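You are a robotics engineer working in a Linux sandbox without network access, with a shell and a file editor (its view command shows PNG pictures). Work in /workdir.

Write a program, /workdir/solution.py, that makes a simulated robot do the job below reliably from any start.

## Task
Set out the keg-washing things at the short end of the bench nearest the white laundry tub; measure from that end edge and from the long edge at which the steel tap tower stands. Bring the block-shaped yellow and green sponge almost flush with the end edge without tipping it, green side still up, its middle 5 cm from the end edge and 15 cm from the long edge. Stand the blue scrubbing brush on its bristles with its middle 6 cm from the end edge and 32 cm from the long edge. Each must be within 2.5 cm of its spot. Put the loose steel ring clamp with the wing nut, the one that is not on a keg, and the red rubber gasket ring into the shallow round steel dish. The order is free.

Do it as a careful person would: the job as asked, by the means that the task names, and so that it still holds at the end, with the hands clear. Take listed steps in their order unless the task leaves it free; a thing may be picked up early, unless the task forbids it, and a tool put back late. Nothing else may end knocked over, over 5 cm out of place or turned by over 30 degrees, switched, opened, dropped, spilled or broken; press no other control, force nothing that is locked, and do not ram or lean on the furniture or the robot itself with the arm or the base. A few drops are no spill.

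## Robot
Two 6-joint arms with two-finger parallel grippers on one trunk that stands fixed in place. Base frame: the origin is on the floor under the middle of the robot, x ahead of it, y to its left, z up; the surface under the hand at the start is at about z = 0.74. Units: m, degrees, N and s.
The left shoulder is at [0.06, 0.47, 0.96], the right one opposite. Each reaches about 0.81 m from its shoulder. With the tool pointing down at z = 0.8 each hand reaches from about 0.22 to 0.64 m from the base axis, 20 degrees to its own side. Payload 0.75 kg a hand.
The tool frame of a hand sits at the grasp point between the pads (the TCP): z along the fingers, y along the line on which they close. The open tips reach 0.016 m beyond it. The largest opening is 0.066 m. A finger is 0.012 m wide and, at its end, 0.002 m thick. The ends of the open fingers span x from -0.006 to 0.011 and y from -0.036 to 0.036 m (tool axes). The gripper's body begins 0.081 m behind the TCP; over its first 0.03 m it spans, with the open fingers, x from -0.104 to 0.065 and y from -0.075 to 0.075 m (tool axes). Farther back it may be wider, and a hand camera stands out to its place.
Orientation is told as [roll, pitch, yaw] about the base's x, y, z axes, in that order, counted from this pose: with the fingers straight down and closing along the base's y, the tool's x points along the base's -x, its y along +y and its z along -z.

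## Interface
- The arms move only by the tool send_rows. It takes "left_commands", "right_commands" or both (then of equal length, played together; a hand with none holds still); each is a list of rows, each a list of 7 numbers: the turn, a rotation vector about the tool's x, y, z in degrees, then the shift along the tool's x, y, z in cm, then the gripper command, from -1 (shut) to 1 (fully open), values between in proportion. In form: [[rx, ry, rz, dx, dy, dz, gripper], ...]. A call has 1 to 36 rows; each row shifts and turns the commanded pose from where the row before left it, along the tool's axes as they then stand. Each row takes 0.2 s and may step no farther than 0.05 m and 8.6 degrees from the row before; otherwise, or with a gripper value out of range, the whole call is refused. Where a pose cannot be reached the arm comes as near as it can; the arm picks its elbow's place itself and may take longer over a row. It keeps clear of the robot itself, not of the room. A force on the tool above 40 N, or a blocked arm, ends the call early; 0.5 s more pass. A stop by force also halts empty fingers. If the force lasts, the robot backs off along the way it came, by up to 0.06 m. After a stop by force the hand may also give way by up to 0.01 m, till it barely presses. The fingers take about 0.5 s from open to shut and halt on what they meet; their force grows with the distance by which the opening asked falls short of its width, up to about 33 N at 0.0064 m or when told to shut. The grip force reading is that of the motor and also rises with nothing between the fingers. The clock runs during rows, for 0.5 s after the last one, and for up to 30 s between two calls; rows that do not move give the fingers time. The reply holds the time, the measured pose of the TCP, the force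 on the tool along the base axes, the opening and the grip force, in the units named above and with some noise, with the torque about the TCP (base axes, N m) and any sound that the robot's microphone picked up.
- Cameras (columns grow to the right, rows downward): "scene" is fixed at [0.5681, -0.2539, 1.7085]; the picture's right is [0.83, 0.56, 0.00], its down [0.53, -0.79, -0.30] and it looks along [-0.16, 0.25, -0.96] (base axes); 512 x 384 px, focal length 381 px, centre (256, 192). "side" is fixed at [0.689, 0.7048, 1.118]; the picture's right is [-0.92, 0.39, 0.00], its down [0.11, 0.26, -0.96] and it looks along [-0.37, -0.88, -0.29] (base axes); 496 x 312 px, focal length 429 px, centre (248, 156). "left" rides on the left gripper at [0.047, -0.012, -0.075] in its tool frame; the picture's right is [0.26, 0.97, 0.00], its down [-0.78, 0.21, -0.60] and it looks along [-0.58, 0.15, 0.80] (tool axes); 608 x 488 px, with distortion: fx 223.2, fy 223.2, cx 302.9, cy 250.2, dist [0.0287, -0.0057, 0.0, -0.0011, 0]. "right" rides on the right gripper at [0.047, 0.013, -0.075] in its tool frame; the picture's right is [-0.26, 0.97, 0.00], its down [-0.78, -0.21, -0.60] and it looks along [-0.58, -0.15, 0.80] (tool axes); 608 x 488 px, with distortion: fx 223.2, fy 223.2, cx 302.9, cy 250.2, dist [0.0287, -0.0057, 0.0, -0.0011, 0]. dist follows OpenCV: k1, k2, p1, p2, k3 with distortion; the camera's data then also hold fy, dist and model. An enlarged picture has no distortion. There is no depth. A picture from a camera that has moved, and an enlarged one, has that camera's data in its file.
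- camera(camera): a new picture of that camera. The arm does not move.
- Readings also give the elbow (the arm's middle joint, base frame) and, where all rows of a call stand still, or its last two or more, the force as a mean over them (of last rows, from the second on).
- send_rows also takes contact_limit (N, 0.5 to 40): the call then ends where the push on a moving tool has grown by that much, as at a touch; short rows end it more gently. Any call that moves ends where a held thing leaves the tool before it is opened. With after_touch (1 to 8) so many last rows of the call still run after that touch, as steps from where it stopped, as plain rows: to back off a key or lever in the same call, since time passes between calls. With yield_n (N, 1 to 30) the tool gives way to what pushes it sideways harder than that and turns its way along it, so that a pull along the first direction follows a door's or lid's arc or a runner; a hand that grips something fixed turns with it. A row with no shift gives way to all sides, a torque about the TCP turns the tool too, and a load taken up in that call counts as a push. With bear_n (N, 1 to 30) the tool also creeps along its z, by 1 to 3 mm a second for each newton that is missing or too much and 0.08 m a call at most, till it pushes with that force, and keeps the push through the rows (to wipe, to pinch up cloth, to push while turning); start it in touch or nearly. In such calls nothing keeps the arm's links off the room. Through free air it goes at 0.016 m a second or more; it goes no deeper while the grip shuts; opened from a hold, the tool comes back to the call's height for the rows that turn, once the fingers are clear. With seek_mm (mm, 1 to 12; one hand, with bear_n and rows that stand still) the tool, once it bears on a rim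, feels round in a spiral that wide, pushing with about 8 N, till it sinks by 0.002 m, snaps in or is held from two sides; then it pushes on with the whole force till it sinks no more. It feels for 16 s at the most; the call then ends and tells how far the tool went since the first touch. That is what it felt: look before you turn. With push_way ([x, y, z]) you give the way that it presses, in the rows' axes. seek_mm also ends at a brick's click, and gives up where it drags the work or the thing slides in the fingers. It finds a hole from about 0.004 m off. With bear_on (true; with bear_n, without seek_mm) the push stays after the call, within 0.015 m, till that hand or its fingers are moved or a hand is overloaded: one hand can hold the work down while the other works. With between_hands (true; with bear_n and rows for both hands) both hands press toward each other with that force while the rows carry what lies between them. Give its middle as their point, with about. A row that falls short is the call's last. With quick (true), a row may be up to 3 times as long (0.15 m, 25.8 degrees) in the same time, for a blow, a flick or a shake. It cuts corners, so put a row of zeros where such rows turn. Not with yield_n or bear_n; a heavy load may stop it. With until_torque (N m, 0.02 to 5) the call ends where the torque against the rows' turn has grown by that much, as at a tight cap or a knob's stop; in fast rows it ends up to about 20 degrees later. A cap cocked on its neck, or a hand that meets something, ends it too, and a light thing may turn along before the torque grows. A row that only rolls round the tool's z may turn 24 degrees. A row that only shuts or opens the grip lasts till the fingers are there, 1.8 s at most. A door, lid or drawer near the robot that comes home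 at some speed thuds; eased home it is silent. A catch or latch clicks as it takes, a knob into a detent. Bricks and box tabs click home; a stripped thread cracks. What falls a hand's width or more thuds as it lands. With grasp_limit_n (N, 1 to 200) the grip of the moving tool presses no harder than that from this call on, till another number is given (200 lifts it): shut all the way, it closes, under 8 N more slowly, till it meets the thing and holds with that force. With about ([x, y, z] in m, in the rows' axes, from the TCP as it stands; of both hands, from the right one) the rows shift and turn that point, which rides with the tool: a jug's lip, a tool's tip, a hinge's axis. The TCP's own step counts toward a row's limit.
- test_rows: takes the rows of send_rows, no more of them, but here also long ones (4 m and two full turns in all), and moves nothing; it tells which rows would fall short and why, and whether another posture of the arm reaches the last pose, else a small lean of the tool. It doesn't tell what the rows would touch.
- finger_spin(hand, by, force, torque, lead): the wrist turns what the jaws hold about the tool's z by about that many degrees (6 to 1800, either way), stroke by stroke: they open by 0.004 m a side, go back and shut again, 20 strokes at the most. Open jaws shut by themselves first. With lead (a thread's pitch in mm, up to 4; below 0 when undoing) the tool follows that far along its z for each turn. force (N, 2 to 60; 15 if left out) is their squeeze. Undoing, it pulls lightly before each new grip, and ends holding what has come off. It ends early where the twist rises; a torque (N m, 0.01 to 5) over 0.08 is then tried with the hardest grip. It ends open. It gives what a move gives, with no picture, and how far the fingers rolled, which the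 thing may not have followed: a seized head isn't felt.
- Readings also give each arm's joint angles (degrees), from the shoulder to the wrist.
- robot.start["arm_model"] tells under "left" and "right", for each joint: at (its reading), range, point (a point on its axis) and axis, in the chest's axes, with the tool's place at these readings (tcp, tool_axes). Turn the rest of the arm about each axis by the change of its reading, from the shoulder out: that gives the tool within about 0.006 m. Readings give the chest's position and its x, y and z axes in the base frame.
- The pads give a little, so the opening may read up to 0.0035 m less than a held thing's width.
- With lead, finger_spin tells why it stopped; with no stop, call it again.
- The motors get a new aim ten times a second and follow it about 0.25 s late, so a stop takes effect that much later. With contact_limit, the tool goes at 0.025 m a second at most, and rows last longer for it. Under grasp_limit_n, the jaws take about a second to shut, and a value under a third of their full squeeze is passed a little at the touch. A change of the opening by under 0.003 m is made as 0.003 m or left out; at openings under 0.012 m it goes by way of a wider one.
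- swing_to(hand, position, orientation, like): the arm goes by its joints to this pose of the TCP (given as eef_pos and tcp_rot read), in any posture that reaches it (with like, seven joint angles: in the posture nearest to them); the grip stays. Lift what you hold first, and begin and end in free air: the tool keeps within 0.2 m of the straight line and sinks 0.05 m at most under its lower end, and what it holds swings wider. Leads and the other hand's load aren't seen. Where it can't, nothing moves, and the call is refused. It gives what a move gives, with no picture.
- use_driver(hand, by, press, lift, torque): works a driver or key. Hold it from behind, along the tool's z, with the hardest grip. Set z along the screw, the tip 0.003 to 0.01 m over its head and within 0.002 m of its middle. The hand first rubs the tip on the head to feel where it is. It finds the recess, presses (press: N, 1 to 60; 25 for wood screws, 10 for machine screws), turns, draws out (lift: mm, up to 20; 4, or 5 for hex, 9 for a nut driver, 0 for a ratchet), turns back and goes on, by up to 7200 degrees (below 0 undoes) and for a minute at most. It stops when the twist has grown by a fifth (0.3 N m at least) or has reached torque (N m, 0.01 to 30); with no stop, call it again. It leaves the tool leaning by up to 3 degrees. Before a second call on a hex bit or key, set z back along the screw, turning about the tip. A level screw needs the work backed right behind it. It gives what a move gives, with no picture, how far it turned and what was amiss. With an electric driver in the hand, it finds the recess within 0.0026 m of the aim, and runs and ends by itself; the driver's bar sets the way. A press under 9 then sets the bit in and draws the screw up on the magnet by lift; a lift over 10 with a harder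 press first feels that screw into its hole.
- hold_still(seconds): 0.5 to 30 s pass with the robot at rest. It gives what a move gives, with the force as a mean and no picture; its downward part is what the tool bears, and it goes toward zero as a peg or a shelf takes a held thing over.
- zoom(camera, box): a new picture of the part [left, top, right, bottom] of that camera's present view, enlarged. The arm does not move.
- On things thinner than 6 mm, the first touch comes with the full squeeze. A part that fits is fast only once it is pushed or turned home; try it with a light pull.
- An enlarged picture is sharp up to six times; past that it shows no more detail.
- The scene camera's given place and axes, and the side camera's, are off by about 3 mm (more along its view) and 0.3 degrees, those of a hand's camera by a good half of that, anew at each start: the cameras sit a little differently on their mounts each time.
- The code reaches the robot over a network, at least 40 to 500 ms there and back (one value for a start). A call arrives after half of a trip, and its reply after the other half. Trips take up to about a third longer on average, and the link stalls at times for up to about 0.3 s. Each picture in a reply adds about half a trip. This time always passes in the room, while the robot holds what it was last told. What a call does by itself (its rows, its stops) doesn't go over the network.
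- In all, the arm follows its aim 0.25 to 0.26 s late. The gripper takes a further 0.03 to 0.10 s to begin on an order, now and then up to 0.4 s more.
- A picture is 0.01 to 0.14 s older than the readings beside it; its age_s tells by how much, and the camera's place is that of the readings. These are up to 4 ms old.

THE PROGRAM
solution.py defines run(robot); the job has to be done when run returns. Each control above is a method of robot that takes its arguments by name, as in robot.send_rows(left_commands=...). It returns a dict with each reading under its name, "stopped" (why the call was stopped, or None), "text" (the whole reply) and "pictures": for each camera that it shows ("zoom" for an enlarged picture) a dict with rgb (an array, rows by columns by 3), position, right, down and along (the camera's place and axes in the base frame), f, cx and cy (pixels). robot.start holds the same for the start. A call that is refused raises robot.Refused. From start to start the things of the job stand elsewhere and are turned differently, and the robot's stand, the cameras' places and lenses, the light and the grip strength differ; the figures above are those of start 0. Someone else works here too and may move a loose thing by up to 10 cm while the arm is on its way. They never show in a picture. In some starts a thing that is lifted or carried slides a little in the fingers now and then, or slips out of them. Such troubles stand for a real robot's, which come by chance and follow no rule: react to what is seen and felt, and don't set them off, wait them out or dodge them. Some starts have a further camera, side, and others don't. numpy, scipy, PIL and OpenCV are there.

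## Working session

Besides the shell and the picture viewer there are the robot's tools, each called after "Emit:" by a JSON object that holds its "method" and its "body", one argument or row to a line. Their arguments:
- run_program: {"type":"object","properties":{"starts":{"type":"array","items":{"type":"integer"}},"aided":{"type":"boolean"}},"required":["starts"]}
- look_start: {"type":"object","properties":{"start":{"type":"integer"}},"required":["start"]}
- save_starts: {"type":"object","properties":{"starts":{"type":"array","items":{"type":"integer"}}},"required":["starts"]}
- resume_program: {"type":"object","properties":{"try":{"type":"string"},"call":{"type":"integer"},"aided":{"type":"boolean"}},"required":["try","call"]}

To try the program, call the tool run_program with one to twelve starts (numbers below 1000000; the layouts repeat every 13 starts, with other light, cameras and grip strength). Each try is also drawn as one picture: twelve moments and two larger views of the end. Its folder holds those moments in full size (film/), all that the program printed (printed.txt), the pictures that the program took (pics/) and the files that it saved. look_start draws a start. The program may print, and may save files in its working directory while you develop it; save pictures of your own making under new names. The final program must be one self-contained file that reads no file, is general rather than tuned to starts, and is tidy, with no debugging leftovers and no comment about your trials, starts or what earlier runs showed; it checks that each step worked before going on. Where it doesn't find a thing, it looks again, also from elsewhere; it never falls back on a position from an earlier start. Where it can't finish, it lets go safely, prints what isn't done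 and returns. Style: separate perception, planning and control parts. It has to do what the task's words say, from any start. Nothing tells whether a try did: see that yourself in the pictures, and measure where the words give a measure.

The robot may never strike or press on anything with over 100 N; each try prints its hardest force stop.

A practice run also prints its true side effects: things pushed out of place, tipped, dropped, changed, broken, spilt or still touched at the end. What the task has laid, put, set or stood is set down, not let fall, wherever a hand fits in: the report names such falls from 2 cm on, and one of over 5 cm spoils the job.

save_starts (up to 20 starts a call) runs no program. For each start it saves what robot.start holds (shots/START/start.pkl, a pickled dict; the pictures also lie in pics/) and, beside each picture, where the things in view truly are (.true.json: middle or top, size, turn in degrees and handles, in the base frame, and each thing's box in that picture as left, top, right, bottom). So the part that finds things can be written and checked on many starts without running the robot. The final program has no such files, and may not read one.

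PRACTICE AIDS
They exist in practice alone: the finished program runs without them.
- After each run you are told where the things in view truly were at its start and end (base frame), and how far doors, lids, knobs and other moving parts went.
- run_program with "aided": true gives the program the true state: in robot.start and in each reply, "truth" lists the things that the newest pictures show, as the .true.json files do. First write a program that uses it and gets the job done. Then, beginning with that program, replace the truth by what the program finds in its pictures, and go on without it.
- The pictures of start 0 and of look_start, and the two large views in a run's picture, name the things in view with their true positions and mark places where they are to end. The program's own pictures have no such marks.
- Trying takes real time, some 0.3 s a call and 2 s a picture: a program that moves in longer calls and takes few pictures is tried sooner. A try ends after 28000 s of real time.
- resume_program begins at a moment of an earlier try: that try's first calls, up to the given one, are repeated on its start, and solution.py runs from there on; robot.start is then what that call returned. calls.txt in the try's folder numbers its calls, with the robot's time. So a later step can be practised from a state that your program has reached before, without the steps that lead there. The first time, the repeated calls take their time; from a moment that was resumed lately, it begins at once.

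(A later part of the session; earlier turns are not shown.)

```bash
cd /workdir && cat src/2_planning.py
```

```text
# --------------------------------------------------------------------------------------------------
# Planning. A pose is [x, y, z, yaw, lean, roll]: the fingers close across the yaw direction, their
# tips lean forward along it, and roll turns the hand about it.
# --------------------------------------------------------------------------------------------------

PARK = {"left": np.array([0.24, 0.47, 1.05, 0, 0, 0]), "right": np.array([0.15, -0.17, 1.05, 0, 0, 0])}
LOOKOUTS = [("right", (0.22, -0.14, 1.1, -15, 12, 0)), ("left", (0.27, 0.24, 1.02, 0, 5, 0)),
            ("left", (0.4, 0.1, 1.02, -20, 20, 0)), ("right", (0.42, -0.06, 1.02, 0, 15, 0))]
THING_HEIGHT = {"sponge": 0.032, "brush": 0.084, "clamp": 0.019, "gasket": 0.005, "dish": 0.04}
SPONGE_HALF = np.array([0.048, 0.0325])
HANDLE_Z = 0.073
DISH_FLOOR = 0.004
FINGER_TAPER = 22.0
# Balls that cover the links: the share of the way from the elbow, and the radius.
FOREARM = np.array([(0, 0.052), (0.1, 0.051), (0.2, 0.046), (0.32, 0.041), (0.45, 0.034), (0.6, 0.03), (0.74, 0.038),
                    (0.87, 0.036), (1, 0.036)])
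UPPER_ARM = np.array([(0.12, 0.05), (0.25, 0.05), (0.4, 0.05), (0.55, 0.05)])


@dataclass
class Block:
    """An upright, rounded box that the robot keeps clear of."""
    xy: np.ndarray
    top: float
    half: tuple = (0.0, 0.0)
    rounding: float = 0.0
    yaw: float = 0.0
    margin: float = 0.003
    comfort: float = 0.012   # the gap from which on it no longer matters
    weight: float = 1.0

    def level_distance(self, xy):
        excess = np.abs((xy - self.xy) @ turn2(self.yaw)) - self.half
        return np.linalg.norm(np.maximum(excess, 0), axis=-1) + np.minimum(excess.max(axis=-1), 0) - self.rounding

    def distance(self, points):
        level, over = self.level_distance(points[..., :2]), points[..., 2] - BENCH_Z - self.top
        outside = np.hypot(np.maximum(level, 0), np.maximum(over, 0))
        return outside + np.minimum(np.maximum(level, over), 0) - self.margin


@dataclass
class DishWall:
    xy: np.ndarray
    comfort: float = 0.014
    weight: float = 1.0

    def distance(self, points):
        radius, z = np.linalg.norm(points[..., :2] - self.xy, axis=-1), points[..., 2] - BENCH_Z
        z_wall = np.clip(z, 0, 0.038)
        return np.hypot(np.minimum(radius - 0.065 - 0.24 * z_wall, 0), z - z_wall) + 0.006


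def blocks_of(name, thing):
    def at(u, v=0.0):
        return thing.xy + turn2(thing.yaw) @ (u, v)

    margin = 0.003 + thing.doubt
    if name == "keg":
        return [Block(thing.xy, top, rounding=radius, margin=margin + 0.014, comfort=0.03, weight=2.0)
                for top, radius in ((KEG_HEIGHT, KEG_RADIUS), (KEG_HEIGHT + 0.17, 0.055))]
    parts = {"sponge": [(at(0), 0.032, SPONGE_HALF - 0.008, 0.008)],
             "brush": [(at(0.01), 0.04, (0.055, 0.008), 0.02), (at(-0.06), 0.04, (0, 0), 0.021),
                       (at(0.007), 0.084, (0.055, 0), 0.013)],
             "clamp": [(at(0), 0.017, (0, 0), 0.0385), (at(0.046, 0.016), 0.019, (0.006, 0.028), 0.005),
                       (at(-0.046), 0.017, (0, 0), 0.009)],
             "gasket": [(at(0), 0.005, (0, 0), 0.0315)],
             "dish": [(at(0), 0.04, (0, 0), 0.076)]}[name]
    return [Block(*part, yaw=thing.yaw, margin=margin) for part in parts]


def obstacles(things, without=()):
    platform = Block(np.zeros(2), 0.093, half=(PLATFORM_FRONT, 0.61), margin=0.004)
    return [platform] + [b for name, t in things.items() if name not in without for b in blocks_of(name, t)]


def balls_of(name, thing):
    """Balls (x, y, z, radius) that stand for a thing while it is carried."""
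    def ring(radius):
        return [(*(radius * heading(a)), 0.006, 0.006) for a in range(0, 360, 30)]

    local = {"gasket": ring(0.026),
             "clamp": ring(0.033) + [(-0.047, 0, 0.008, 0.008), (0.05, -0.012, 0.008, 0.008),
                                     (0.05, 0.015, 0.008, 0.008), (0.046, 0.04, 0.009, 0.009)],
             "brush": [(u, v, 0.012, 0.012) for u in np.linspace(-0.045, 0.07, 6) for v in (-0.017, 0.017)]
             + [(-0.07, 0, 0.012, 0.012)]}[name]
    return np.array([(*above(thing.xy + turn2(thing.yaw) @ (u, v), z), r) for u, v, z, r in local])


def tool_axes(poses):
    poses = np.asarray(poses, float)
    angles = np.stack([poses[..., 3], poses[..., 5], -poses[..., 4]], -1)
    turns = Rotation.from_euler("ZXY", angles.reshape(-1, 3), degrees=True).as_matrix()
    return turns.reshape(poses.shape[:-1] + (3, 3)) @ TOOL_DOWN


def facing(side, yaw):
    """The same yaw, counted so that the wrist need not pass its end stop."""
    middle = -45.0 if side == "left" else 45.0
    return middle + wrap(yaw - middle)


def pose_at_tips(xy, z, yaw, lean, roll=0.0):
    """The pose that has the lowest point of the shut fingertips at xy and this height."""
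    axes = tool_axes([0, 0, 0, yaw, lean, roll])
    return np.array([*(above(xy, z + 0.003 * abs(axes[2, 0])) - TIP_BEYOND_TCP * axes[:, 2]), yaw, lean, roll])


def shifted(pose, offset):
    return np.concatenate([pose[:3] + offset, pose[3:]])


def raised(pose, by):
    return shifted(pose, by * UP)


def backed_off(pose, by):
    return shifted(pose, -by * tool_axes(pose)[:, 2])


def hand_balls(opening):
    balls = [(0.052, 0, -0.08, 0.02), (-0.055, 0, -0.12, 0.024), (-0.088, 0, -0.118, 0.032),
             (0, 0, -0.125, 0.04), (0, 0, -0.165, 0.04)]
    balls += [(x, y, -0.086, 0.022) for x in (-0.01, 0.01) for y in (-0.056, -0.028, 0, 0.028, 0.056)]
    for z in (0.012, 0.004, -0.005, -0.015, -0.027, -0.04, -0.056):
        share = min((TIP_BEYOND_TCP - z) / 0.062, 1)
        half_width, thickness = 0.006 + 0.027 * share, 0.002 + 0.024 * share
        radius = thickness / 2 + 0.002
        balls += [(sx * (half_width - 0.75 * radius), sy * (opening / 2 + 0.6 * thickness), z, radius)
                  for sx in (-1, 1) for sy in (-1, 1)]
    return np.array(balls)


def in_hand(balls, pose):
    return np.column_stack([(balls[:, :3] - pose[:3]) @ tool_axes(pose), balls[:, 3]])


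def densify(poses, step=0.02, turn=6.0):
    dense = [poses[0]]
    for a, b in zip(poses, poses[1:]):
        parts = np.ceil(max(np.linalg.norm((b - a)[:3]) / step, np.linalg.norm((b - a)[3:]) / turn, 1))
        dense.extend(np.linspace(a, b, int(parts) + 1)[1:])
    return np.array(dense)


def soft_limit(value, easy, hard):
    """0 up to the easy value, rising to 4 at the hard one, and endless beyond it."""
    share = np.maximum((value - easy) / (hard - easy), 0)
    return np.where(share > 1, np.inf, 4 * share ** 2)


class Arm:
    """The reach and the bulk of one arm, from the robot's own model."""

    def __init__(self, side, start):
        model = start["arm_model"][side]
        points = np.array(start["chest position"]) + np.array(model["point"])
        self.side = side
        self.shoulder, elbow, wrist = points[1], points[3], points[5]
        self.upper, self.fore = np.linalg.norm(elbow - self.shoulder), np.linalg.norm(wrist - elbow)
        self.hand = np.linalg.norm(np.subtract(model["tcp"], model["point"][5]))
        rise = np.degrees(np.arcsin((elbow - self.shoulder)[2] / self.upper))
        if (elbow - self.shoulder)[:2] @ (wrist - self.shoulder)[:2] < 0:
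            rise = 180 - rise
        self.lowest_rise = rise + model["at"][1] - model["range"][1][1]

    def posture(self, position, axes):
        """For poses of the TCP: wrist, elbow, the level way outward, and the first three joints' angles.

        These are the shoulder's turn, the upper arm's rise and the angle inside the elbow.
        """
        def angle_in_triangle(a, b, opposite):
            return np.arccos(np.clip((a ** 2 + b ** 2 - opposite ** 2) / (2 * a * b), -1, 1))

        wrist = position - self.hand * axes[..., 2]
        span = wrist - self.shoulder
        length, level = np.linalg.norm(span, axis=-1), np.linalg.norm(span[..., :2], axis=-1)
        outward = span * (1, 1, 0) / level[..., None]
        rise = np.arctan2(span[..., 2], level) + angle_in_triangle(self.upper, length, self.fore)
        elbow = self.shoulder + self.upper * (np.cos(rise)[..., None] * outward + np.sin(rise)[..., None] * UP)
        angles = [np.arctan2(span[..., 1], span[..., 0]), rise, angle_in_triangle(self.upper, self.fore, length)]
        return wrist, elbow, outward, np.degrees(np.stack(angles, -1))

    def angles(self, position, axes):
        return self.posture(position, axes)[3]

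    def turned(self, position, axes, by):
        """Where the TCP gets to when the first three joints turn by these angles."""
        _, elbow, outward, _ = self.posture(position, axes)
        across = np.cross(outward, UP)
        for pivot, axis, angle in ((elbow, across, by[2]), (self.shoulder, across, by[1]), (self.shoulder, UP, by[0])):
            turn = from_rotvec(angle * axis)
            position, axes = pivot + turn @ (position - pivot), turn @ axes
        return position, axes

    def strain(self, poses, opening, around, held=None):
        """How awkward each pose is for the joints and how near to obstacles; endless if it can't be."""
        poses = np.atleast_2d(poses)
        axes = tool_axes(poses)
        wrist, elbow, outward, angles = self.posture(poses[:, :3], axes)
        length = np.linalg.norm(wrist - self.shoulder, axis=1)
        forearm = (wrist - elbow) / np.linalg.norm(wrist - elbow, axis=1, keepdims=True)
        hinge = np.cross(forearm, axes[..., 2])
        hinge /= np.linalg.norm(hinge, axis=1, keepdims=True) + 1e-9

        def angle(a, b):
            return np.degrees(np.arccos(np.clip((a * b).sum(axis=1), -1, 1)))

        full = self.upper + self.fore
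        bend = angle(forearm, axes[..., 2])
        cost = (3 * soft_limit(length, full - 0.075, full - 0.015) + soft_limit(bend, 110, 123)
                + soft_limit(bend, 30, 12) + soft_limit(angle(hinge, np.cross(UP, outward)), 50, 120)
                + soft_limit(angle(hinge, axes[..., 1]), 135, 165)
                + soft_limit(angles[:, 1] - self.lowest_rise, 6, 1.5))

        able = np.isfinite(cost)
        balls = hand_balls(opening) if held is None else np.vstack([hand_balls(opening), held])
        elbow, wrist = elbow[able, None], wrist[able, None]
        centres = np.concatenate([poses[able, None, :3] + balls[:, :3] @ axes[able].transpose(0, 2, 1),
                                  elbow + FOREARM[:, :1] * (wrist - elbow),
                                  elbow + UPPER_ARM[:, :1] * (self.shoulder - elbow)], axis=1)
        radii = np.concatenate([balls[:, 3], FOREARM[:, 1], UPPER_ARM[:, 1]])
        for thing in around:
            gap = (thing.distance(centres) - radii).min(axis=1)
            cost[able] += thing.weight * soft_limit(gap, thing.comfort, 0.0)
        return cost

    def way_strain(self, poses, opening, around, held=None):
        return float(self.strain(densify(poses), opening, around, held).max())

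    def free_way(self, start, end, opening, around):
        """Waypoints after start, up to end, for an empty hand well above the bench."""
        sign = 1 if self.side == "left" else -1
        middle = (start + end) / 2
        over = np.concatenate([end[:2], [max(start[2], end[2])], end[3:]])
        lifted = np.concatenate([start[:2], [max(start[2], end[2])], start[3:]])
        vias = [[], [raised(middle, 0.05)], [over], [lifted]]
        for x, y, z in ((0.3, 0.12 * sign, 1.0), (0.28, 0.02 * sign, 1.0), (0.4, 0.1 * sign, 1.05)):
            vias += [[np.concatenate([(x, y, z), pose[3:]])] for pose in (middle, start, end)]
        costs = [self.way_strain([start, *via, end], opening, around) + 0.05 * k for k, via in enumerate(vias)]
        best = int(np.argmin(costs))
        return vias[best] + [end] if np.isfinite(costs[best]) else None


@dataclass
class Move:
    """One handling of one thing: come in, take hold or touch, go along the route, and leave."""
    name: str
    arm: Arm
    opening: float
    way_in: list           # from the parking pose to the first look
    hover: np.ndarray      # the last look, just clear of the thing
    begin: np.ndarray
    route: list            # from just after begin to just before end
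    end: np.ndarray
    leave: list            # from just after end till clear of the thing
    way_out: list          # from there back to the parking pose
    to_dish: list = None   # for a ring: to a look at the dish, where way_in then starts
    cost: float = 0.0


def look_pose(hover):
    return raised(backed_off(hover, 0.04), 0.03)


def complete_move(name, arm, opening, hover, begin, route, end, leave, around):
    """Add the ways in and out, if there are any."""
    way_in = arm.free_way(PARK[arm.side], look_pose(hover), opening, around)
    way_out = arm.free_way(look_pose(leave[-1]), PARK[arm.side], opening, around)
    if way_in and way_out:
        return Move(name, arm, opening, way_in, hover, begin, route, end, leave, [look_pose(leave[-1])] + way_out)
    return None


def stand_strain(arm, poses, rise, opening, around, held=None):
    """The strain at working poses, at the hover above each, and at the look from there."""
    poses = np.array(poses)
    hovers = poses + np.array([0, 0, rise, 0, 0, 0])
    looks = np.array([look_pose(h) for h in hovers])
    return np.max([arm.strain(p, opening, around, held) for p in (poses, hovers, looks)], axis=0)


def carry_route(arm, begin, end, end_rise, opening, around, held):
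    """The lowest clear way for a carried thing, from above begin to above end."""
    last = raised(end, end_rise)
    across = turn2(90) @ (end - begin)[:2] / (np.linalg.norm((end - begin)[:2]) + 1e-6)
    options = []
    for rise in (0.018, 0.035, 0.055, 0.1):
        first = raised(begin, rise)
        top = np.concatenate([last[:2], [max(first[2], last[2])], last[3:]])
        for share, aside in product((0.5, 0.25, 0.75, 0.0), (0.0, 0.04, -0.04, 0.08, -0.08)):
            via = shifted(first + share * (top - first), (*(aside * across), 0))
            for z in {first[2], top[2]}:
                route = [first, np.concatenate([via[:2], [z], via[3:]]), top, last]
                options.append((20 * rise + 8 * abs(aside) + 8 * (z - first[2]) + abs(share - 0.5), route))
    best = (np.inf, None)
    for cost, route in sorted(options, key=lambda o: o[0]):
        if cost < best[0]:
            best = min(best, (cost + arm.way_strain(route, opening, around, held), route), key=lambda o: o[0])
    return best[1]


@dataclass
class Ring:
    wall: float       # the radius at which it is gripped
    angles: tuple     # where on its wall the fingers may go
    opening: float
    held_at: float    # the height of the hold
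    middle: tuple     # the centre of the smallest circle around it
    slack: float      # how far that may be from the middle of the dish


RINGS = {"gasket": Ring(0.026, tuple(range(0, 360, 15)), 0.036, 0.003, (0, 0), 0.016),
         "clamp": Ring(0.033, (*range(-150, -39, 10), *range(60, 151, 10)), 0.04, 0.012, (0.007, 0.012), 0.005)}
RING_RELEASE = 0.022
RING_LEANS = (0, 10, 20, 26, 32, 38, 44, 50)
OVER_DISH = 0.06


def ring_picks(name, ring, arm, around):
    """Poses with one finger in the ring's hole and one outside, and their costs."""
    spec, picks = RINGS[name], []
    for angle, side, lean in product(spec.angles, (-90, 90), RING_LEANS):
        yaw = ring.yaw + angle + side
        ahead = spec.held_at * np.tan(np.radians(lean))
        tips = ring.xy + spec.wall * heading(ring.yaw + angle) + ahead * heading(yaw)
        picks.append(pose_at_tips(tips, 0.0, facing(arm.side, yaw), lean))
    picks = np.array(picks)
    costs = stand_strain(arm, picks, 0.035, spec.opening, around)
    return picks, costs + (picks[:, 4] / 36) ** 2 + np.abs(picks[:, 3] - facing(arm.side, 0)) / 400


def ring_place(name, ring, pick, dish, arm, around):
    """The best pose in which to let a ring go in the dish, and its cost.

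    The ring may be held aslant, so long as its middle has only a little way left to settle.
    """
    spec = RINGS[name]
    centre, middle = ((above(xy, 0) - pick[:3]) @ tool_axes(pick)
                      for xy in (ring.xy, ring.xy + turn2(ring.yaw) @ spec.middle))
    tips = [(x, y, TIP_BEYOND_TCP, 0) for x in (-0.005, 0.005) for y in (-RING_RELEASE / 2, RING_RELEASE / 2)]
    balls = np.vstack([in_hand(balls_of(name, ring), pick), tips])
    outward = bearing(dish.xy - arm.shoulder[:2])
    poses = np.array([(0, 0, 0, facing(arm.side, outward + aside), lean, roll)
                      for aside, lean, roll in product(range(-72, 73, 12), RING_LEANS, range(-20, 21, 10))], float)
    axes = tool_axes(poses)
    lowest = (axes[:, 2] @ balls[:, :3].T - balls[:, 3]).min(axis=1)
    poses[:, :2] = dish.xy - axes[:, :2] @ middle
    poses[:, 2] = BENCH_Z + DISH_FLOOR - lowest
    settle = axes[:, 2] @ centre - lowest
    asides = [(0, 0)] + [spec.slack * heading(outward + angle) for angle in range(0, 360, 60)]
    shifts = np.array([(*aside, lift, 0, 0, 0) for aside in asides for lift in (0, 0.005)])
    costs = (soft_limit(settle[:, None] + shifts[:, 2], 0.002, 0.015) + np.abs(poses[:, 3:4] - pick[3]) / 150
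             + (poses[:, 5:] / 30) ** 2 + 100 * shifts[:, 2] + 0.3 * shifts[:, :2].any(axis=1)).ravel()
    poses = (poses[:, None] + shifts).reshape(-1, 6)[np.isfinite(costs)]
    costs = costs[np.isfinite(costs)]
    strains = arm.strain(poses, RING_RELEASE, around)
    few = np.argsort(costs + strains)[:12]
    costs = costs[few] + stand_strain(arm, poses[few], OVER_DISH, RING_RELEASE, around)
    return poses[few[np.argmin(costs)]], costs.min()


def plan_ring(name, things, arms, tried=()):
    """Take a ring by its wall and lay it in the dish, rather not with the grip of a move already tried."""
    ring, dish, opening = things[name], things["dish"], RINGS[name].opening
    at_ring = obstacles(things, (name,)) + (blocks_of(name, ring)[1:] if name == "clamp" else [])
    at_dish = obstacles(things, (*RINGS, "dish")) + [DishWall(dish.xy)]
    options = []
    for arm in arms:
        picks, costs = ring_picks(name, ring, arm, at_ring)
        for move in tried:
            costs += 2.0 * (move.arm is arm) * (np.abs(wrap(picks[:, 3] - move.begin[3])) < 12)
        for lean in RING_LEANS:
            alike = np.flatnonzero((picks[:, 4] == lean) & np.isfinite(costs))
            for k in alike[np.argsort(costs[alike])[:4]]:
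                place, cost = ring_place(name, ring, picks[k], dish, arm, at_dish)
                options.append((costs[k] + cost, arm, picks[k], place))
    around = obstacles(things)
    for cost, arm, pick, place in sorted((o for o in options if np.isfinite(o[0])), key=lambda o: o[0]):
        held = in_hand(balls_of(name, ring), pick)
        route = carry_route(arm, pick, place, OVER_DISH, 0.012, obstacles(things, (name,)), held)
        move = route and complete_move(name, arm, opening, raised(pick, 0.035), pick, route, place,
                                       [raised(place, OVER_DISH)], around)
        from_dish = move and arm.free_way(move.way_out[0], move.way_in[-1], opening, around)
        if from_dish:
            return replace(move, to_dish=move.way_out[-2::-1], way_in=from_dish, cost=cost)
    return None


def plan_brush(things, arms, target):
    """Take the brush by the middle of its handle and stand it on the target."""
    brush, opening = things["brush"], 0.06
    around = obstacles(things, ("brush",))
    swing = wrap(target.yaw - brush.yaw, 180.0)
    options = []
    for arm in arms:
        grips = list(product((0.006, -0.008, 0.02), (0, 180), range(-15, 51, 5), range(-30, 31, 5)))
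        picks = np.array([[*above(brush.xy + u * heading(brush.yaw), HANDLE_Z), facing(arm.side, brush.yaw + flip),
                           lean, roll] for u, flip, lean, roll in grips])
        places = np.array([[*above(target.xy + u * heading(brush.yaw + swing), HANDLE_Z), pick[3] + swing,
                            *pick[4:]] for (u, *_), pick in zip(grips, picks)])
        costs = (stand_strain(arm, picks, 0.04, opening, around) + stand_strain(arm, places, 0.04, opening, around)
                 + (picks[:, 4] / 35) ** 2 + (picks[:, 5] / 14) ** 2
                 + np.array([60 * abs(g[0] - 0.006) for g in grips]))
        options += [(costs[k], arm, picks[k], places[k]) for k in np.argsort(costs)[:12] if np.isfinite(costs[k])]
    for cost, arm, pick, place in sorted(options, key=lambda o: o[0]):
        held = in_hand(balls_of("brush", brush), pick)
        if not np.isfinite(arm.strain(place, opening, around, held)[0]):
            continue
        route = carry_route(arm, pick, place, 0.018, 0.026, around, held)
        move = route and complete_move("brush", arm, opening, raised(pick, 0.04), pick, route, place,
                                       [raised(place, 0.045)], obstacles(things))
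        if move:
            return replace(move, cost=cost)
    return None


PUSH_HEIGHT = 0.009
PUSH_GAP = 0.018
LONG_SIDE = dict(depth=SPONGE_HALF[1], opening=0.052, slant=24.0)
SHORT_SIDE = dict(depth=SPONGE_HALF[0], opening=0.028, slant=10.0)
PUSHES = {0: SHORT_SIDE, 90: LONG_SIDE, 180: SHORT_SIDE, 270: LONG_SIDE}   # by their way in the sponge's axes


def pusher_pose(sponge, way, stance, gap=0.0):
    """Both fingertips low behind the sponge, with their sloping front edges this gap from its side."""
    arm, flip, lean, roll = stance
    slope = max(np.tan(np.radians(FINGER_TAPER - lean)), 0)
    behind = PUSHES[way]["depth"] + 0.006 + slope * (THING_HEIGHT["sponge"] - PUSH_HEIGHT) + gap
    height = PUSH_HEIGHT + PUSHES[way]["opening"] / 4 * abs(np.sin(np.radians(roll)))
    return pose_at_tips(sponge.xy - behind * heading(sponge.yaw + way), height,
                        facing(arm.side, sponge.yaw + way + flip), -lean if flip else lean, roll)


def can_slide(source, target, corner, around):
    """Whether the sponge stays well on the bench and gets no nearer to anything than it may."""
    rim = np.array(list(product(np.linspace(-1, 1, 5), np.linspace(-1, 1, 4)))) * (SPONGE_HALF - 0.002)
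    track = np.linspace(source.xy, target.xy, 16)[:, None] + rim @ turn2(source.yaw).T
    gaps = np.min([b.level_distance(track).min(axis=1) - b.margin for b in around], axis=0)
    inside = np.minimum(corner.measure(source.xy), 0.045) - 0.001
    return gaps.min() >= min(gaps[0] - 0.001, 0.008) and (corner.measure(target.xy) >= inside).all()


def plan_push(source, target, way, things, arms, limit):
    """One straight push of the sponge."""
    around, opening = obstacles(things, ("sponge",)), PUSHES[way]["opening"]
    stances = list(product(arms, (180, 0), range(-25, 56, 10), (0, 10, -10)))
    costs = np.array([((lean - 18) / 25) ** 2 + (roll / 12) ** 2 + 0.5 * (flip == 0) for _, flip, lean, roll in stances])
    middle = Thing((source.xy + target.xy) / 2, (source.yaw + target.yaw) / 2)
    strains = np.zeros(len(stances))
    for sponge, gap in ((source, PUSH_GAP), (target, 0.0), (middle, 0.0)):
        for arm in arms:
            left = [k for k, s in enumerate(stances) if s[0] is arm and costs[k] + strains[k] < limit]
            if left:
                poses = [pusher_pose(sponge, way, stances[k], gap) for k in left]
                strains[left] = np.maximum(strains[left], stand_strain(arm, poses, 0.04, opening, around))
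    costs += strains
    for k in [k for k in np.argsort(costs)[:4] if costs[k] < limit]:
        begin, touch, end, back = (pusher_pose(sponge, way, stances[k], gap) for sponge, gap in
                                   ((source, PUSH_GAP), (source, 0.0), (target, 0.0), (target, PUSH_GAP)))
        arm = stances[k][0]
        if np.isfinite(arm.way_strain([begin, touch, end, back, raised(back, 0.04)], opening, around)):
            move = complete_move("sponge", arm, opening, raised(begin, 0.04), begin, [touch], end,
                                 [back, raised(back, 0.04)], around)
            if move:
                return replace(move, cost=costs[k])
    return None


def plan_sponge(things, arms, corner, limit):
    """Search for a few straight pushes that bring the sponge to its spot, and give the first."""
    goal = corner.place(*SPOTS["sponge"])
    around = obstacles(things, ("sponge",))

    def slant_to(sponge, xy, way):
        return abs(wrap(bearing(xy - sponge.xy) - sponge.yaw - way)) / PUSHES[way]["slant"]

    def effort(sponge, xy, way):
        return 1 + 4 * np.linalg.norm(xy - sponge.xy) + 0.3 * slant_to(sponge, xy, way) ** 2

    def effort_left(sponge):
        distance = np.linalg.norm(goal - sponge.xy)
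        direct = [effort(sponge, goal, way) for way in PUSHES if slant_to(sponge, goal, way) <= 1]
        return 0.0 if distance < 0.006 else direct[0] if direct else 2.2 + 5 * distance

    def pushes_from(sponge):
        for way, spec in PUSHES.items():
            ends = [sponge.xy + length * heading(sponge.yaw + way + share * spec["slant"])
                    for length in np.arange(0.015, 0.25, 0.015) for share in (-1, -0.5, 0, 0.5, 1)]
            for xy in ends + [goal] * bool(slant_to(sponge, goal, way) <= 1):
                most = 150 * np.linalg.norm(xy - sponge.xy)
                yield way, Thing(xy, sponge.yaw + np.clip(wrap(corner.yaw - sponge.yaw, 90.0), -most, most))

    queue, reached, order, budget = [], set(), count(), 250

    def branch(sponge, spent, first):
        for way, target in pushes_from(sponge):
            total = spent + effort(sponge, target.xy, way)
            heappush(queue, (total + effort_left(target), next(order), total, sponge, way, target, first))

    branch(things["sponge"], 0.0, None)
    while queue and budget:
        _, _, spent, source, way, target, first = heappop(queue)
        cell = tuple(np.round((target.xy - goal) / 0.012))
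        if cell in reached or not can_slide(source, target, corner, around):
            continue
        budget -= 1
        move = plan_push(source, target, way, things, arms, limit)
        if move and effort_left(target) == 0:
            return first or move
        if move:
            reached.add(cell)
            branch(target, spent, first or move)
    return None
```

```bash
cd /workdir && cat src/3_control.py; ls runs/017_start112; cat runs/017_start112/trace.txt
```

```text
# --------------------------------------------------------------------------------------------------
# Control
# --------------------------------------------------------------------------------------------------

GRIP_WIDTHS = {"gasket": (0.002, 0.016), "clamp": (0.005, 0.02), "brush": (0.014, 0.034)}

USUAL_LAGS = np.array([[-0.2, -0.65, -0.65], [0.2, 1.8, 0.55]])   # of joints 1 to 3: going down, going up
STRETCHED_ELBOW = 132.0   # from this angle on, the joints' friction alone can read as a force stop


class Setback(Exception):
    """A step did not go as planned."""


class Stopped(Setback):
    """The robot ended a move early."""


class Hand:
    """One arm under feedback.

    Poses are true ones. The readings miss them by a turn and an offset, which the hand's camera
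    measures. Each soft joint lags behind its aim, so the aim leads it the way that it has to go.
    """

    def __init__(self, robot, side):
        self.robot, self.side, self.arm = robot, side, Arm(side, robot.start)
        self.turn, self.offset = np.eye(3), np.zeros(3)
        self.opening, self.held_width, self.lags = FULL_OPENING, None, USUAL_LAGS
        self._read(robot.start)
        self._adopt_reading()

    def _read(self, reply):
        self.read_at = np.array(reply[f"{self.side}_eef_pos"], float)
        angles = reply[f"{self.side}_tcp_rot"]
        self.read_axes = Rotation.from_euler("xyz", angles, degrees=True).as_matrix() @ TOOL_DOWN
        self.width = float(reply[f"{self.side}_width"])
        self.support = float(reply[f"{self.side}_ft_force"][2])

    def _adopt_reading(self):
        self.aim, self.aim_axes = self.read_at.copy(), self.read_axes.copy()
        self.correct(self.turn, self.offset)

    def correct(self, turn, offset):
        """Take the true pose to be off the readings by this much from now on."""
        self.turn, self.offset = turn, offset
        yaw, roll, pitch = Rotation.from_matrix(self.axes @ TOOL_DOWN).as_euler("ZXY", degrees=True)
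        self.pose = np.array([*self.position, facing(self.side, yaw), -pitch, roll])

    @property
    def position(self):
        return self.read_at + self.offset

    @property
    def axes(self):
        return self.turn @ self.read_axes

    def _as_read(self, pose):
        return pose[:3] - self.offset, self.turn.T @ tool_axes(pose)

    def _joint_way(self, pose):
        return self.arm.angles(*self._as_read(pose)) - self.arm.angles(self.read_at, self.read_axes)

    def _leads(self, joint_way):
        share = np.clip(0.5 + joint_way / 0.3, 0, 1)
        return (1 - share) * self.lags[0] + share * self.lags[1]

    def _row(self, turn=(0, 0, 0), shift=(0, 0, 0)):
        return [float(v) for v in (*turn, *(100 * np.array(shift)), 2 * self.opening / FULL_OPENING - 1)]

    def _rows_to(self, position, axes, leads, stride):
        aim, axes = self.arm.turned(position, axes, leads)
        turn, shift = to_rotvec(self.aim_axes.T @ axes), aim - self.aim
        parts = int(np.ceil(max(np.linalg.norm(shift) / stride, np.linalg.norm(turn) / 6, 1)))
        rows = []
        for _ in range(parts):
            rows.append(self._row(turn / parts, self.aim_axes.T @ shift / parts))
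            self.aim_axes = self.aim_axes @ from_rotvec(turn / parts)
        self.aim = aim
        return rows

    def _take_up(self, leads):
        """Rows that bring the aim to this lead and leave the hand where it is."""
        return self._rows_to(self.read_at, self.read_axes, leads, 0.02)

    def _rows_along(self, pose, leads, stride=0.012):
        self.pose = np.array(pose)
        return self._rows_to(*self._as_read(pose), leads, stride)

    def _send(self, rows, rest=1):
        rows = rows + [self._row()] * rest
        for first in range(0, len(rows), 36):
            try:
                reply = self.robot.send_rows(**{f"{self.side}_commands": rows[first:first + 36]})
            except self.robot.Refused as refusal:
                self._adopt_reading()
                raise Setback(f"a move of the {self.side} arm was refused: {refusal}") from refusal
            self._read(reply)
            if reply["stopped"]:
                self._adopt_reading()
            if self.held_width and self.width < 0.4 * self.held_width:
                self.held_width = None
                raise Setback(f"the {self.side} hand lost what it held")
            if reply["stopped"]:
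                raise Stopped(reply["stopped"].splitlines()[0])

    def travel(self, poses):
        """Go through free air in one sweep."""
        rows = []
        for pose in densify([self.pose, *poses], 0.09, 18.0)[1:]:
            rows += self._rows_along(pose, self._leads(self._joint_way(pose) - self._joint_way(self.pose)) / 2, 0.03)
        self._send(rows)

    def step(self, pose):
        """A short, slow move, from which the joints' lags are learnt anew."""
        way = self._joint_way(pose)
        leads = self._leads(way)
        self._send(self._take_up(leads) + self._rows_along(pose, leads))
        lags = self.arm.angles(self.aim, self.aim_axes) - self.arm.angles(self.read_at, self.read_axes)
        learnt = np.where([way < -0.15, way > 0.15], lags, self.lags)
        self.lags = USUAL_LAGS * np.clip(learnt / USUAL_LAGS, 0.3, 2.0)

    def follow(self, poses):
        """Keep closely to a way, piece by piece."""
        for goal in poses:
            for pose in densify([self.pose, goal], 0.035, 25.0)[1:]:
                self._step_past_friction(pose)
            if np.linalg.norm(self.position - goal[:3]) > 0.005:
                self._step_past_friction(goal)

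    def _step_past_friction(self, pose):
        """A stretched arm that is stopped in the air tries once more."""
        try:
            self.step(pose)
        except Stopped:
            if self.arm.angles(self.read_at, self.read_axes)[2] < STRETCHED_ELBOW or pose[2] < BENCH_Z + 0.04:
                raise
            self.step(pose)

    def sink(self, pose, beyond=0.0):
        """Feel the way straight down to a pose, or so far beyond it.

        Tell how high above the pose something bore the hand, or None if nothing did.
        """
        self.follow([raised(pose, self.pose[2] - pose[2])])
        leads = self._leads(self._joint_way(pose))
        self._send(self._take_up(leads) + self._rows_along(raised(self.pose, -0.005), leads), rest=2)
        free_support, stalls = self.support, 0
        while self.position[2] > pose[2] - beyond + 0.0015:
            height = self.position[2]
            stride = np.clip(0.4 * (height - pose[2]), 0.003, 0.008)
            self._send(self._rows_along(raised(self.pose, -stride), leads), rest=2)
            stalls = stalls + 1 if height - self.position[2] < 0.4 * stride else 0
            if self.support - max(free_support, 4.0) > (3 if stalls else 9) or stalls > 3:
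                self._send(self._rows_along(raised(pose, self.position[2] - pose[2] - 0.001), leads))
                return self.position[2] - pose[2]
            if not stalls:
                free_support = self.support
        self.pose = np.array(pose)
        return None

    def grip(self, name):
        self.opening = 0.0
        self._send([], rest=4)
        low, high = GRIP_WIDTHS[name]
        trace("grip", name, self.width)
        if not low <= self.width <= high:
            raise Setback("the fingers did not get a proper hold")
        self.held_width = self.width

    def release(self, opening):
        self.opening, self.held_width = opening, None
        self._send([], rest=4)

    def park(self, way):
        self.correct(np.eye(3), np.zeros(3))
        self.travel(way)

    def view(self):
        view = View(self.robot.camera(camera=self.side)["pictures"][self.side])
        view.shift(self.read_at, self.turn, self.offset)
        view.hide_fingers(self.position, self.axes, self.width)
        return view

    def sight(self, kind, thing, radius):
        """Look at a thing whose place is known and learn from it where the hand truly is.

        Tell whether the thing was there.
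        """
        view = self.view()
        score, shown = spot_near(view, kind, thing, radius)
        turn, offset = settle_camera(view, self.position, [(kind, thing, shown)])
        match = agreement(view, kind, thing.xy, thing.yaw)
        trace("sight", kind.colour, view, score, shown - thing.xy, to_rotvec(turn), offset, match, thing)
        if match < LEAST_MATCH:
            return False
        self.correct(turn @ self.turn, self.offset + offset)
        return True


class Handling:
    """Carries out one planned move, and brings the hand back safely whatever happens."""

    def __init__(self, hand, move, bench):
        self.hand, self.move, self.things, self.kinds = hand, move, bench.things, bench.kinds
        self.passed = []

    def perform(self):
        try:
            self.hand.opening = self.move.opening
            {"sponge": self.push, "brush": self.stand}.get(self.move.name, self.lay_in_dish)()
            self.hand.follow(self.move.leave)
            self.hand.park(self.move.way_out)
        except Setback as setback:
            print(f"{self.move.name}: {setback}")
            self.put_back()
            withdraw(self.hand, self.things)

    def sight(self, name, radius):
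        if not self.hand.sight(self.kinds[name], self.things[name], radius + self.things[name].doubt):
            raise Setback(f"the {name} is not where it was")

    def touch_down(self, pose, highest):
        height = self.hand.sink(pose, beyond=0.025)
        trace("touch", height and round(1000 * height))
        if height is None or height > highest:
            raise Setback("the hand did not touch down at the height that it should")

    def reach_down(self, pose, highest, beyond=0.0):
        height = self.hand.sink(pose, beyond)
        trace("reach", height and round(1000 * height))
        if height is not None and height > highest:
            raise Setback("the hand met something on the way down")

    def approach(self):
        self.hand.travel(self.move.way_in)
        self.sight(self.move.name, 0.04)
        self.hand.follow([self.move.hover])
        self.sight(self.move.name, 0.014)

    def carry(self, route):
        for pose in route:
            self.hand.follow([pose])
            self.passed.append(pose)

    def check_dish_below(self):
        name, hand, dish = self.move.name, self.hand, self.things["dish"]
        view = hand.view()
        for ball in in_hand(balls_of(name, self.things[name]), self.move.begin):
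            view.hide_ball(hand.position + hand.axes @ ball[:3], ball[3] + 0.005)
        score, shown = spot_near(view, self.kinds["dish"], dish, 0.1)
        trace("below", round(score, 2), (1000 * (shown - dish.xy)).round())
        if score < 0.06 or np.linalg.norm(shown - dish.xy) > 0.02:
            raise Setback("the dish is not where it was")

    def lay_in_dish(self):
        """The dish is sighted first, while the hand is empty and the view free."""
        hand, move = self.hand, self.move
        hand.travel(move.to_dish)
        self.sight("dish", 0.04)
        at_dish = hand.turn, hand.offset
        self.approach()
        self.touch_down(move.begin, 0.012)
        hand.grip(move.name)
        self.carry(move.route[:1])
        hand.correct(*at_dish)
        self.carry(move.route[1:])
        self.check_dish_below()
        self.reach_down(move.end, 0.018, beyond=0.003)
        hand.release(max(RING_RELEASE, hand.width + 0.009))

    def stand(self):
        self.approach()
        self.reach_down(self.move.begin, 0.008)
        self.hand.grip("brush")
        self.carry(self.move.route)
        self.touch_down(self.move.end, 0.02)
        self.hand.release(self.move.opening)

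    def push(self):
        self.approach()
        self.reach_down(self.move.begin, 0.008)
        self.hand.follow([*self.move.route, self.move.end])

    def put_back(self):
        """Take what is still held back along its way and set it down where it was."""
        hand = self.hand
        with suppress(Setback):
            if hand.held_width:
                hand.follow(self.passed[::-1])
        with suppress(Setback):
            if hand.held_width:
                hand.sink(raised(hand.pose, self.move.begin[2] - hand.pose[2]), beyond=0.025)
        with suppress(Setback):
            if hand.opening == 0 and hand.width > 0.002:
                hand.release(min(hand.width + 0.016, FULL_OPENING))


def withdraw(hand, things):
    """Lift an empty hand clear and take it back to its parking place."""
    home = PARK[hand.side]
    for _ in range(4):
        with suppress(Setback):
            clear = raised(hand.pose, max(BENCH_Z + 0.12 - hand.pose[2], 0.0))
            hand.follow([clear])
            way = hand.arm.free_way(clear, home, hand.opening, obstacles(things))
            hand.park(way or [raised(clear, 0.1), home])
            return
    raise Setback(f"the {hand.side} arm cannot get back to its parking place")


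def look_out(hand, pose, things):
    """Take an empty hand to a pose and back. Give its view from there, and where the TCP was."""
    hand.opening = FULL_OPENING
    way = hand.arm.free_way(PARK[hand.side], pose, hand.opening, obstacles(things))
    if way is None:
        return None
    try:
        hand.travel(way)
        return hand.view(), hand.position
    except Setback as setback:
        print(f"looking: {setback}")
        return None
    finally:
        withdraw(hand, things)
calls.txt
film
film.png
log.pkl
pics
printed.txt
solution.py
trace.txt
  survey scene k=[ 430 -324]/0/1.07 d=[557  28]/0/1.00 g=[400   3]/0/1.00 c=[ 336 -168]/169/0.88 b=[619 164]/-0/1.00 s=[344 274]/-1/0.99 set()
  MOVE gasket left [388. -21.] [-15.  26.   0.] [543.  27.] [-30.  32. -10.] 2.2
  sight dish score=0.79 d=[-2.  2.] turn=[ 1.6 -1.2 -0.4] off=[ 2.2 -7.4 -2.4] match=1.00
  sight gasket score=0.93 d=[0. 0.] turn=[0.1 0.6 0. ] off=[-0.3 -0.1  2.2] match=1.00
  sight gasket score=0.84 d=[ 0. -2.] turn=[-0.7  1.4  0. ] off=[0.6 2.1 1. ] match=0.99
  touch 7
  grip gasket 0.0089
  below 0.4 [ 0. -2.]
  reach None
  survey scene k=[ 430 -324]/0/1.07 d=[557  27]/0/0.97 g=[558  46]/0/1.00 c=[ 336 -168]/169/0.88 b=[619 164]/-0/1.00 s=[344 274]/-0/0.99 {'gasket'}
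  MOVE clamp left [ 365. -152.] [-61.  38.   0.] [573.  62.] [-30.  38.  10.] 11.5
  sight dish score=0.55 d=[ 4. -2.] turn=[ 1.6 -0.4 -0.1] off=[ 0.3 -5.6 -1.8] match=0.88
  sight clamp score=0.59 d=[-2. -4.] turn=[-0.1 -2.6 -1.5] off=[-0.4  4.4  1.9] match=0.81
  sight clamp score=0.45 d=[ 0. -2.] turn=[ 0.6 -0.7 -0. ] off=[ 1.8  0.7 -0.4] match=0.81
  touch 7
  grip clamp 0.0109
  below 0.26 [ 6. 12.]
  reach None
  survey scene k=[ 430 -324]/0/1.07 d=[565  39]/0/0.97 g=[565  57]/0/0.61 b=[619 164]/-0/1.00 s=[344 274]/-0/0.99 {'clamp', 'gasket'}
  MOVE brush left [611. 164.] [ -0.  25. -10.] [588. 314.] [ -0.  25. -10.] 2.8
  sight brush score=0.78 d=[2. 6.] turn=[ 0.6 -0.5 -3. ] off=[ 3.6 -5.9  2.4] match=1.00
  sight brush score=-0.03 d=[12.  2.] turn=[-0.1  0.7 -0.1] off=[-4.2 -1.1 -3.4] match=0.00
brush: the brush is not where it was
  survey scene k=[ 430 -324]/0/1.07 d=[565  39]/0/0.97 g=[565  57]/0/0.61 b=[652 239]/-2/1.00 s=[344 274]/-0/0.99 {'clamp', 'gasket'}
  MOVE brush left [658. 239.] [-2. 35.  5.] [602. 314.] [-0. 35.  5.] 1.9
  sight brush score=0.67 d=[10.  8.] turn=[ 1.6  0.2 -2.8] off=[ 2.1 -8.5  4.9] match=0.99
  sight brush score=0.82 d=[12.  2.] turn=[ 0.5  1.2 -0. ] off=[ 1.9 -0.8 -1.6] match=0.99
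  reach None
  grip brush 0.0224
  touch -2
  survey scene k=[ 430 -324]/0/1.07 d=[565  39]/0/0.97 g=[565  57]/0/0.61 b=[601 313]/1/1.00 s=[344 274]/-0/0.99 {'clamp', 'gasket'}
  MOVE sponge left [262. 274.] [-0. -5.  0.] [355. 274.] [-0. -5.  0.] 1.3
  sight sponge score=0.48 d=[-10.  16.] turn=[-0.2 -2.1 -2.9] off=[-3.1 -5.4  4.7] match=1.00
  sight sponge score=0.41 d=[0. 2.] turn=[ 0.1  0.6 -0.2] off=[ 2.8 -0.6 -0.2] match=0.88
  reach None
sponge: stopped in row 5 (left hand): the force on the tool passed its limit at 44 N (the readings are from after the stop); the commanded pose is now the measured one
  survey scene k=[ 430 -324]/0/1.07 d=[565  39]/0/0.97 g=[565  58]/0/0.60 b=[601 313]/1/1.00 s=[345 274]/-0/0.99 {'clamp', 'gasket'}
  MOVE sponge left [262. 274.] [-0. -5.  0.] [355. 274.] [-0. -5.  0.] 1.3
  sight sponge score=0.49 d=[-8. 22.] turn=[-0.5 -2.1 -3.2] off=[-3.4 -6.   5.2] match=1.00
  sight sponge score=0.41 d=[0. 2.] turn=[ 0.1  0.8 -0.3] off=[ 3.6 -0.1 -0.6] match=0.93
  reach None
  survey scene k=[ 430 -324]/0/1.07 d=[565  39]/0/0.97 g=[565  57]/0/0.61 b=[601 313]/1/1.00 s=[420 274]/1/0.99 {'clamp', 'gasket'}
  MOVE sponge left [421. 211.] [-89. -15.   0.] [426. 279.] [-90. -15.   0.] 0.0
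  sight sponge score=0.83 d=[-4.  4.] turn=[-0.1  0.  -2.6] off=[ 2.6 -7.4  7.4] match=1.00
  sight sponge score=0.76 d=[0. 0.] turn=[-0.2  0.2 -0.3] off=[ 0.4  0.7 -1.1] match=1.00
  reach None
  survey scene k=[ 430 -324]/0/1.07 d=[565  39]/0/0.97 g=[565  57]/0/0.61 b=[601 313]/1/1.00 s=[428 325]/0/0.99 {'clamp', 'gasket'}
all done
```

```bash
cd /workdir && cat dev/showlog.py | head -40; cat runs/017_start112/calls.txt | awk 'NR<3 || NR>95' | cut -c1-200 | head -80
```

```text
import sys,pickle,numpy as np
from scipy.spatial.transform import Rotation as Rot
np.set_printoptions(precision=3,suppress=True,linewidth=200)
L=pickle.load(open(sys.argv[1]+'/log.pkl','rb'))
a,b=(int(sys.argv[2]),int(sys.argv[3])) if len(sys.argv)>3 else (0,10**6)
for e in L:
    if e[0] in('start','sight'): continue
    name,n,side,kw,r,st=e
    if not a<=n<=b: continue
    if name in('camera','zoom'): print(n,name,side); continue
    if st is None: print(n,name,kw); continue
    p=np.array(r[side+'_eef_pos'])
    rows=len(kw.get(side+'_commands',[]))
    print(f"{n} {side[0]} t{r['clock']:.0f} r{rows} want={st['pose'][:3]}{st['pose'][3:].round().astype(int)} err={(1000*(p+st['offset']-st['pose'][:3])).round().astype(int)} lead={(1000*(st['aim']-p)).round().astype(int)} F={np.round(r[side+'_ft_force']).astype(int)} w={1000*r[side+'_width']:.1f} g={r[side+'_grip_force']:.0f}",(r['stopped'] or '')[:150].split('\n')[0])
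1 2.1 s send_rows
2 4.8 s send_rows
96 150.7 s send_rows
97 152.2 s send_rows
98 153.7 s send_rows
99 158.7 s send_rows
100 158.9 s camera
101 164.4 s send_rows
102 164.6 s camera
103 166.2 s send_rows
104 167.9 s send_rows
105 169.4 s send_rows
106 170.7 s send_rows
107 170.8 s camera
108 172.4 s send_rows
109 173.9 s send_rows
110 178.6 s send_rows
111 178.8 s camera
112 184.3 s send_rows
113 184.5 s camera
114 186.4 s send_rows
115 188.1 s send_rows
116 189.6 s send_rows
117 189.8 s camera
118 191.3 s send_rows
119 192.6 s send_rows
120 194.2 s send_rows
121 195.5 s send_rows
122 196.8 s send_rows
123 198.6 s send_rows
124 200.1 s send_rows
125 201.8 s send_rows
126 203.3 s send_rows
127 204.9 s send_rows
128 206.4 s send_rows
129 208.1 s send_rows
130 209.8 s send_rows
131 211.3 s send_rows
132 212.9 s send_rows
133 214.4 s send_rows
134 216.1 s send_rows
135 217.4 s send_rows
136 219.1 s send_rows
137 220.3 s send_rows
138 221.6 s send_rows
139 222.9 s send_rows
140 224.1 s send_rows
141 225.2 s send_rows
142 226.9 s send_rows
143 228.6 s send_rows
144 230.2 s send_rows
145 231.9 s send_rows
146 236.4 s send_rows
147 236.6 s camera
148 240.4 s send_rows
149 240.5 s camera
150 242.3 s send_rows
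151 244.0 s send_rows
152 245.3 s send_rows
153 245.5 s camera
154 246.8 s send_rows
155 248.5 s send_rows
156 250.0 s send_rows
157 251.3 s send_rows
158 252.6 s send_rows
159 253.9 s send_rows
160 255.2 s send_rows
161 256.4 s send_rows
162 257.9 s send_rows
163 259.6 s send_rows
164 261.2 s send_rows
165 263.1 s send_rows
166 264.7 s send_rows
167 266.4 s send_rows
168 269.7 s send_rows
169 269.9 s camera
170 273.8 s send_rows
171 274.0 s camera
172 275.8 s send_rows
173 277.4 s send_rows
```

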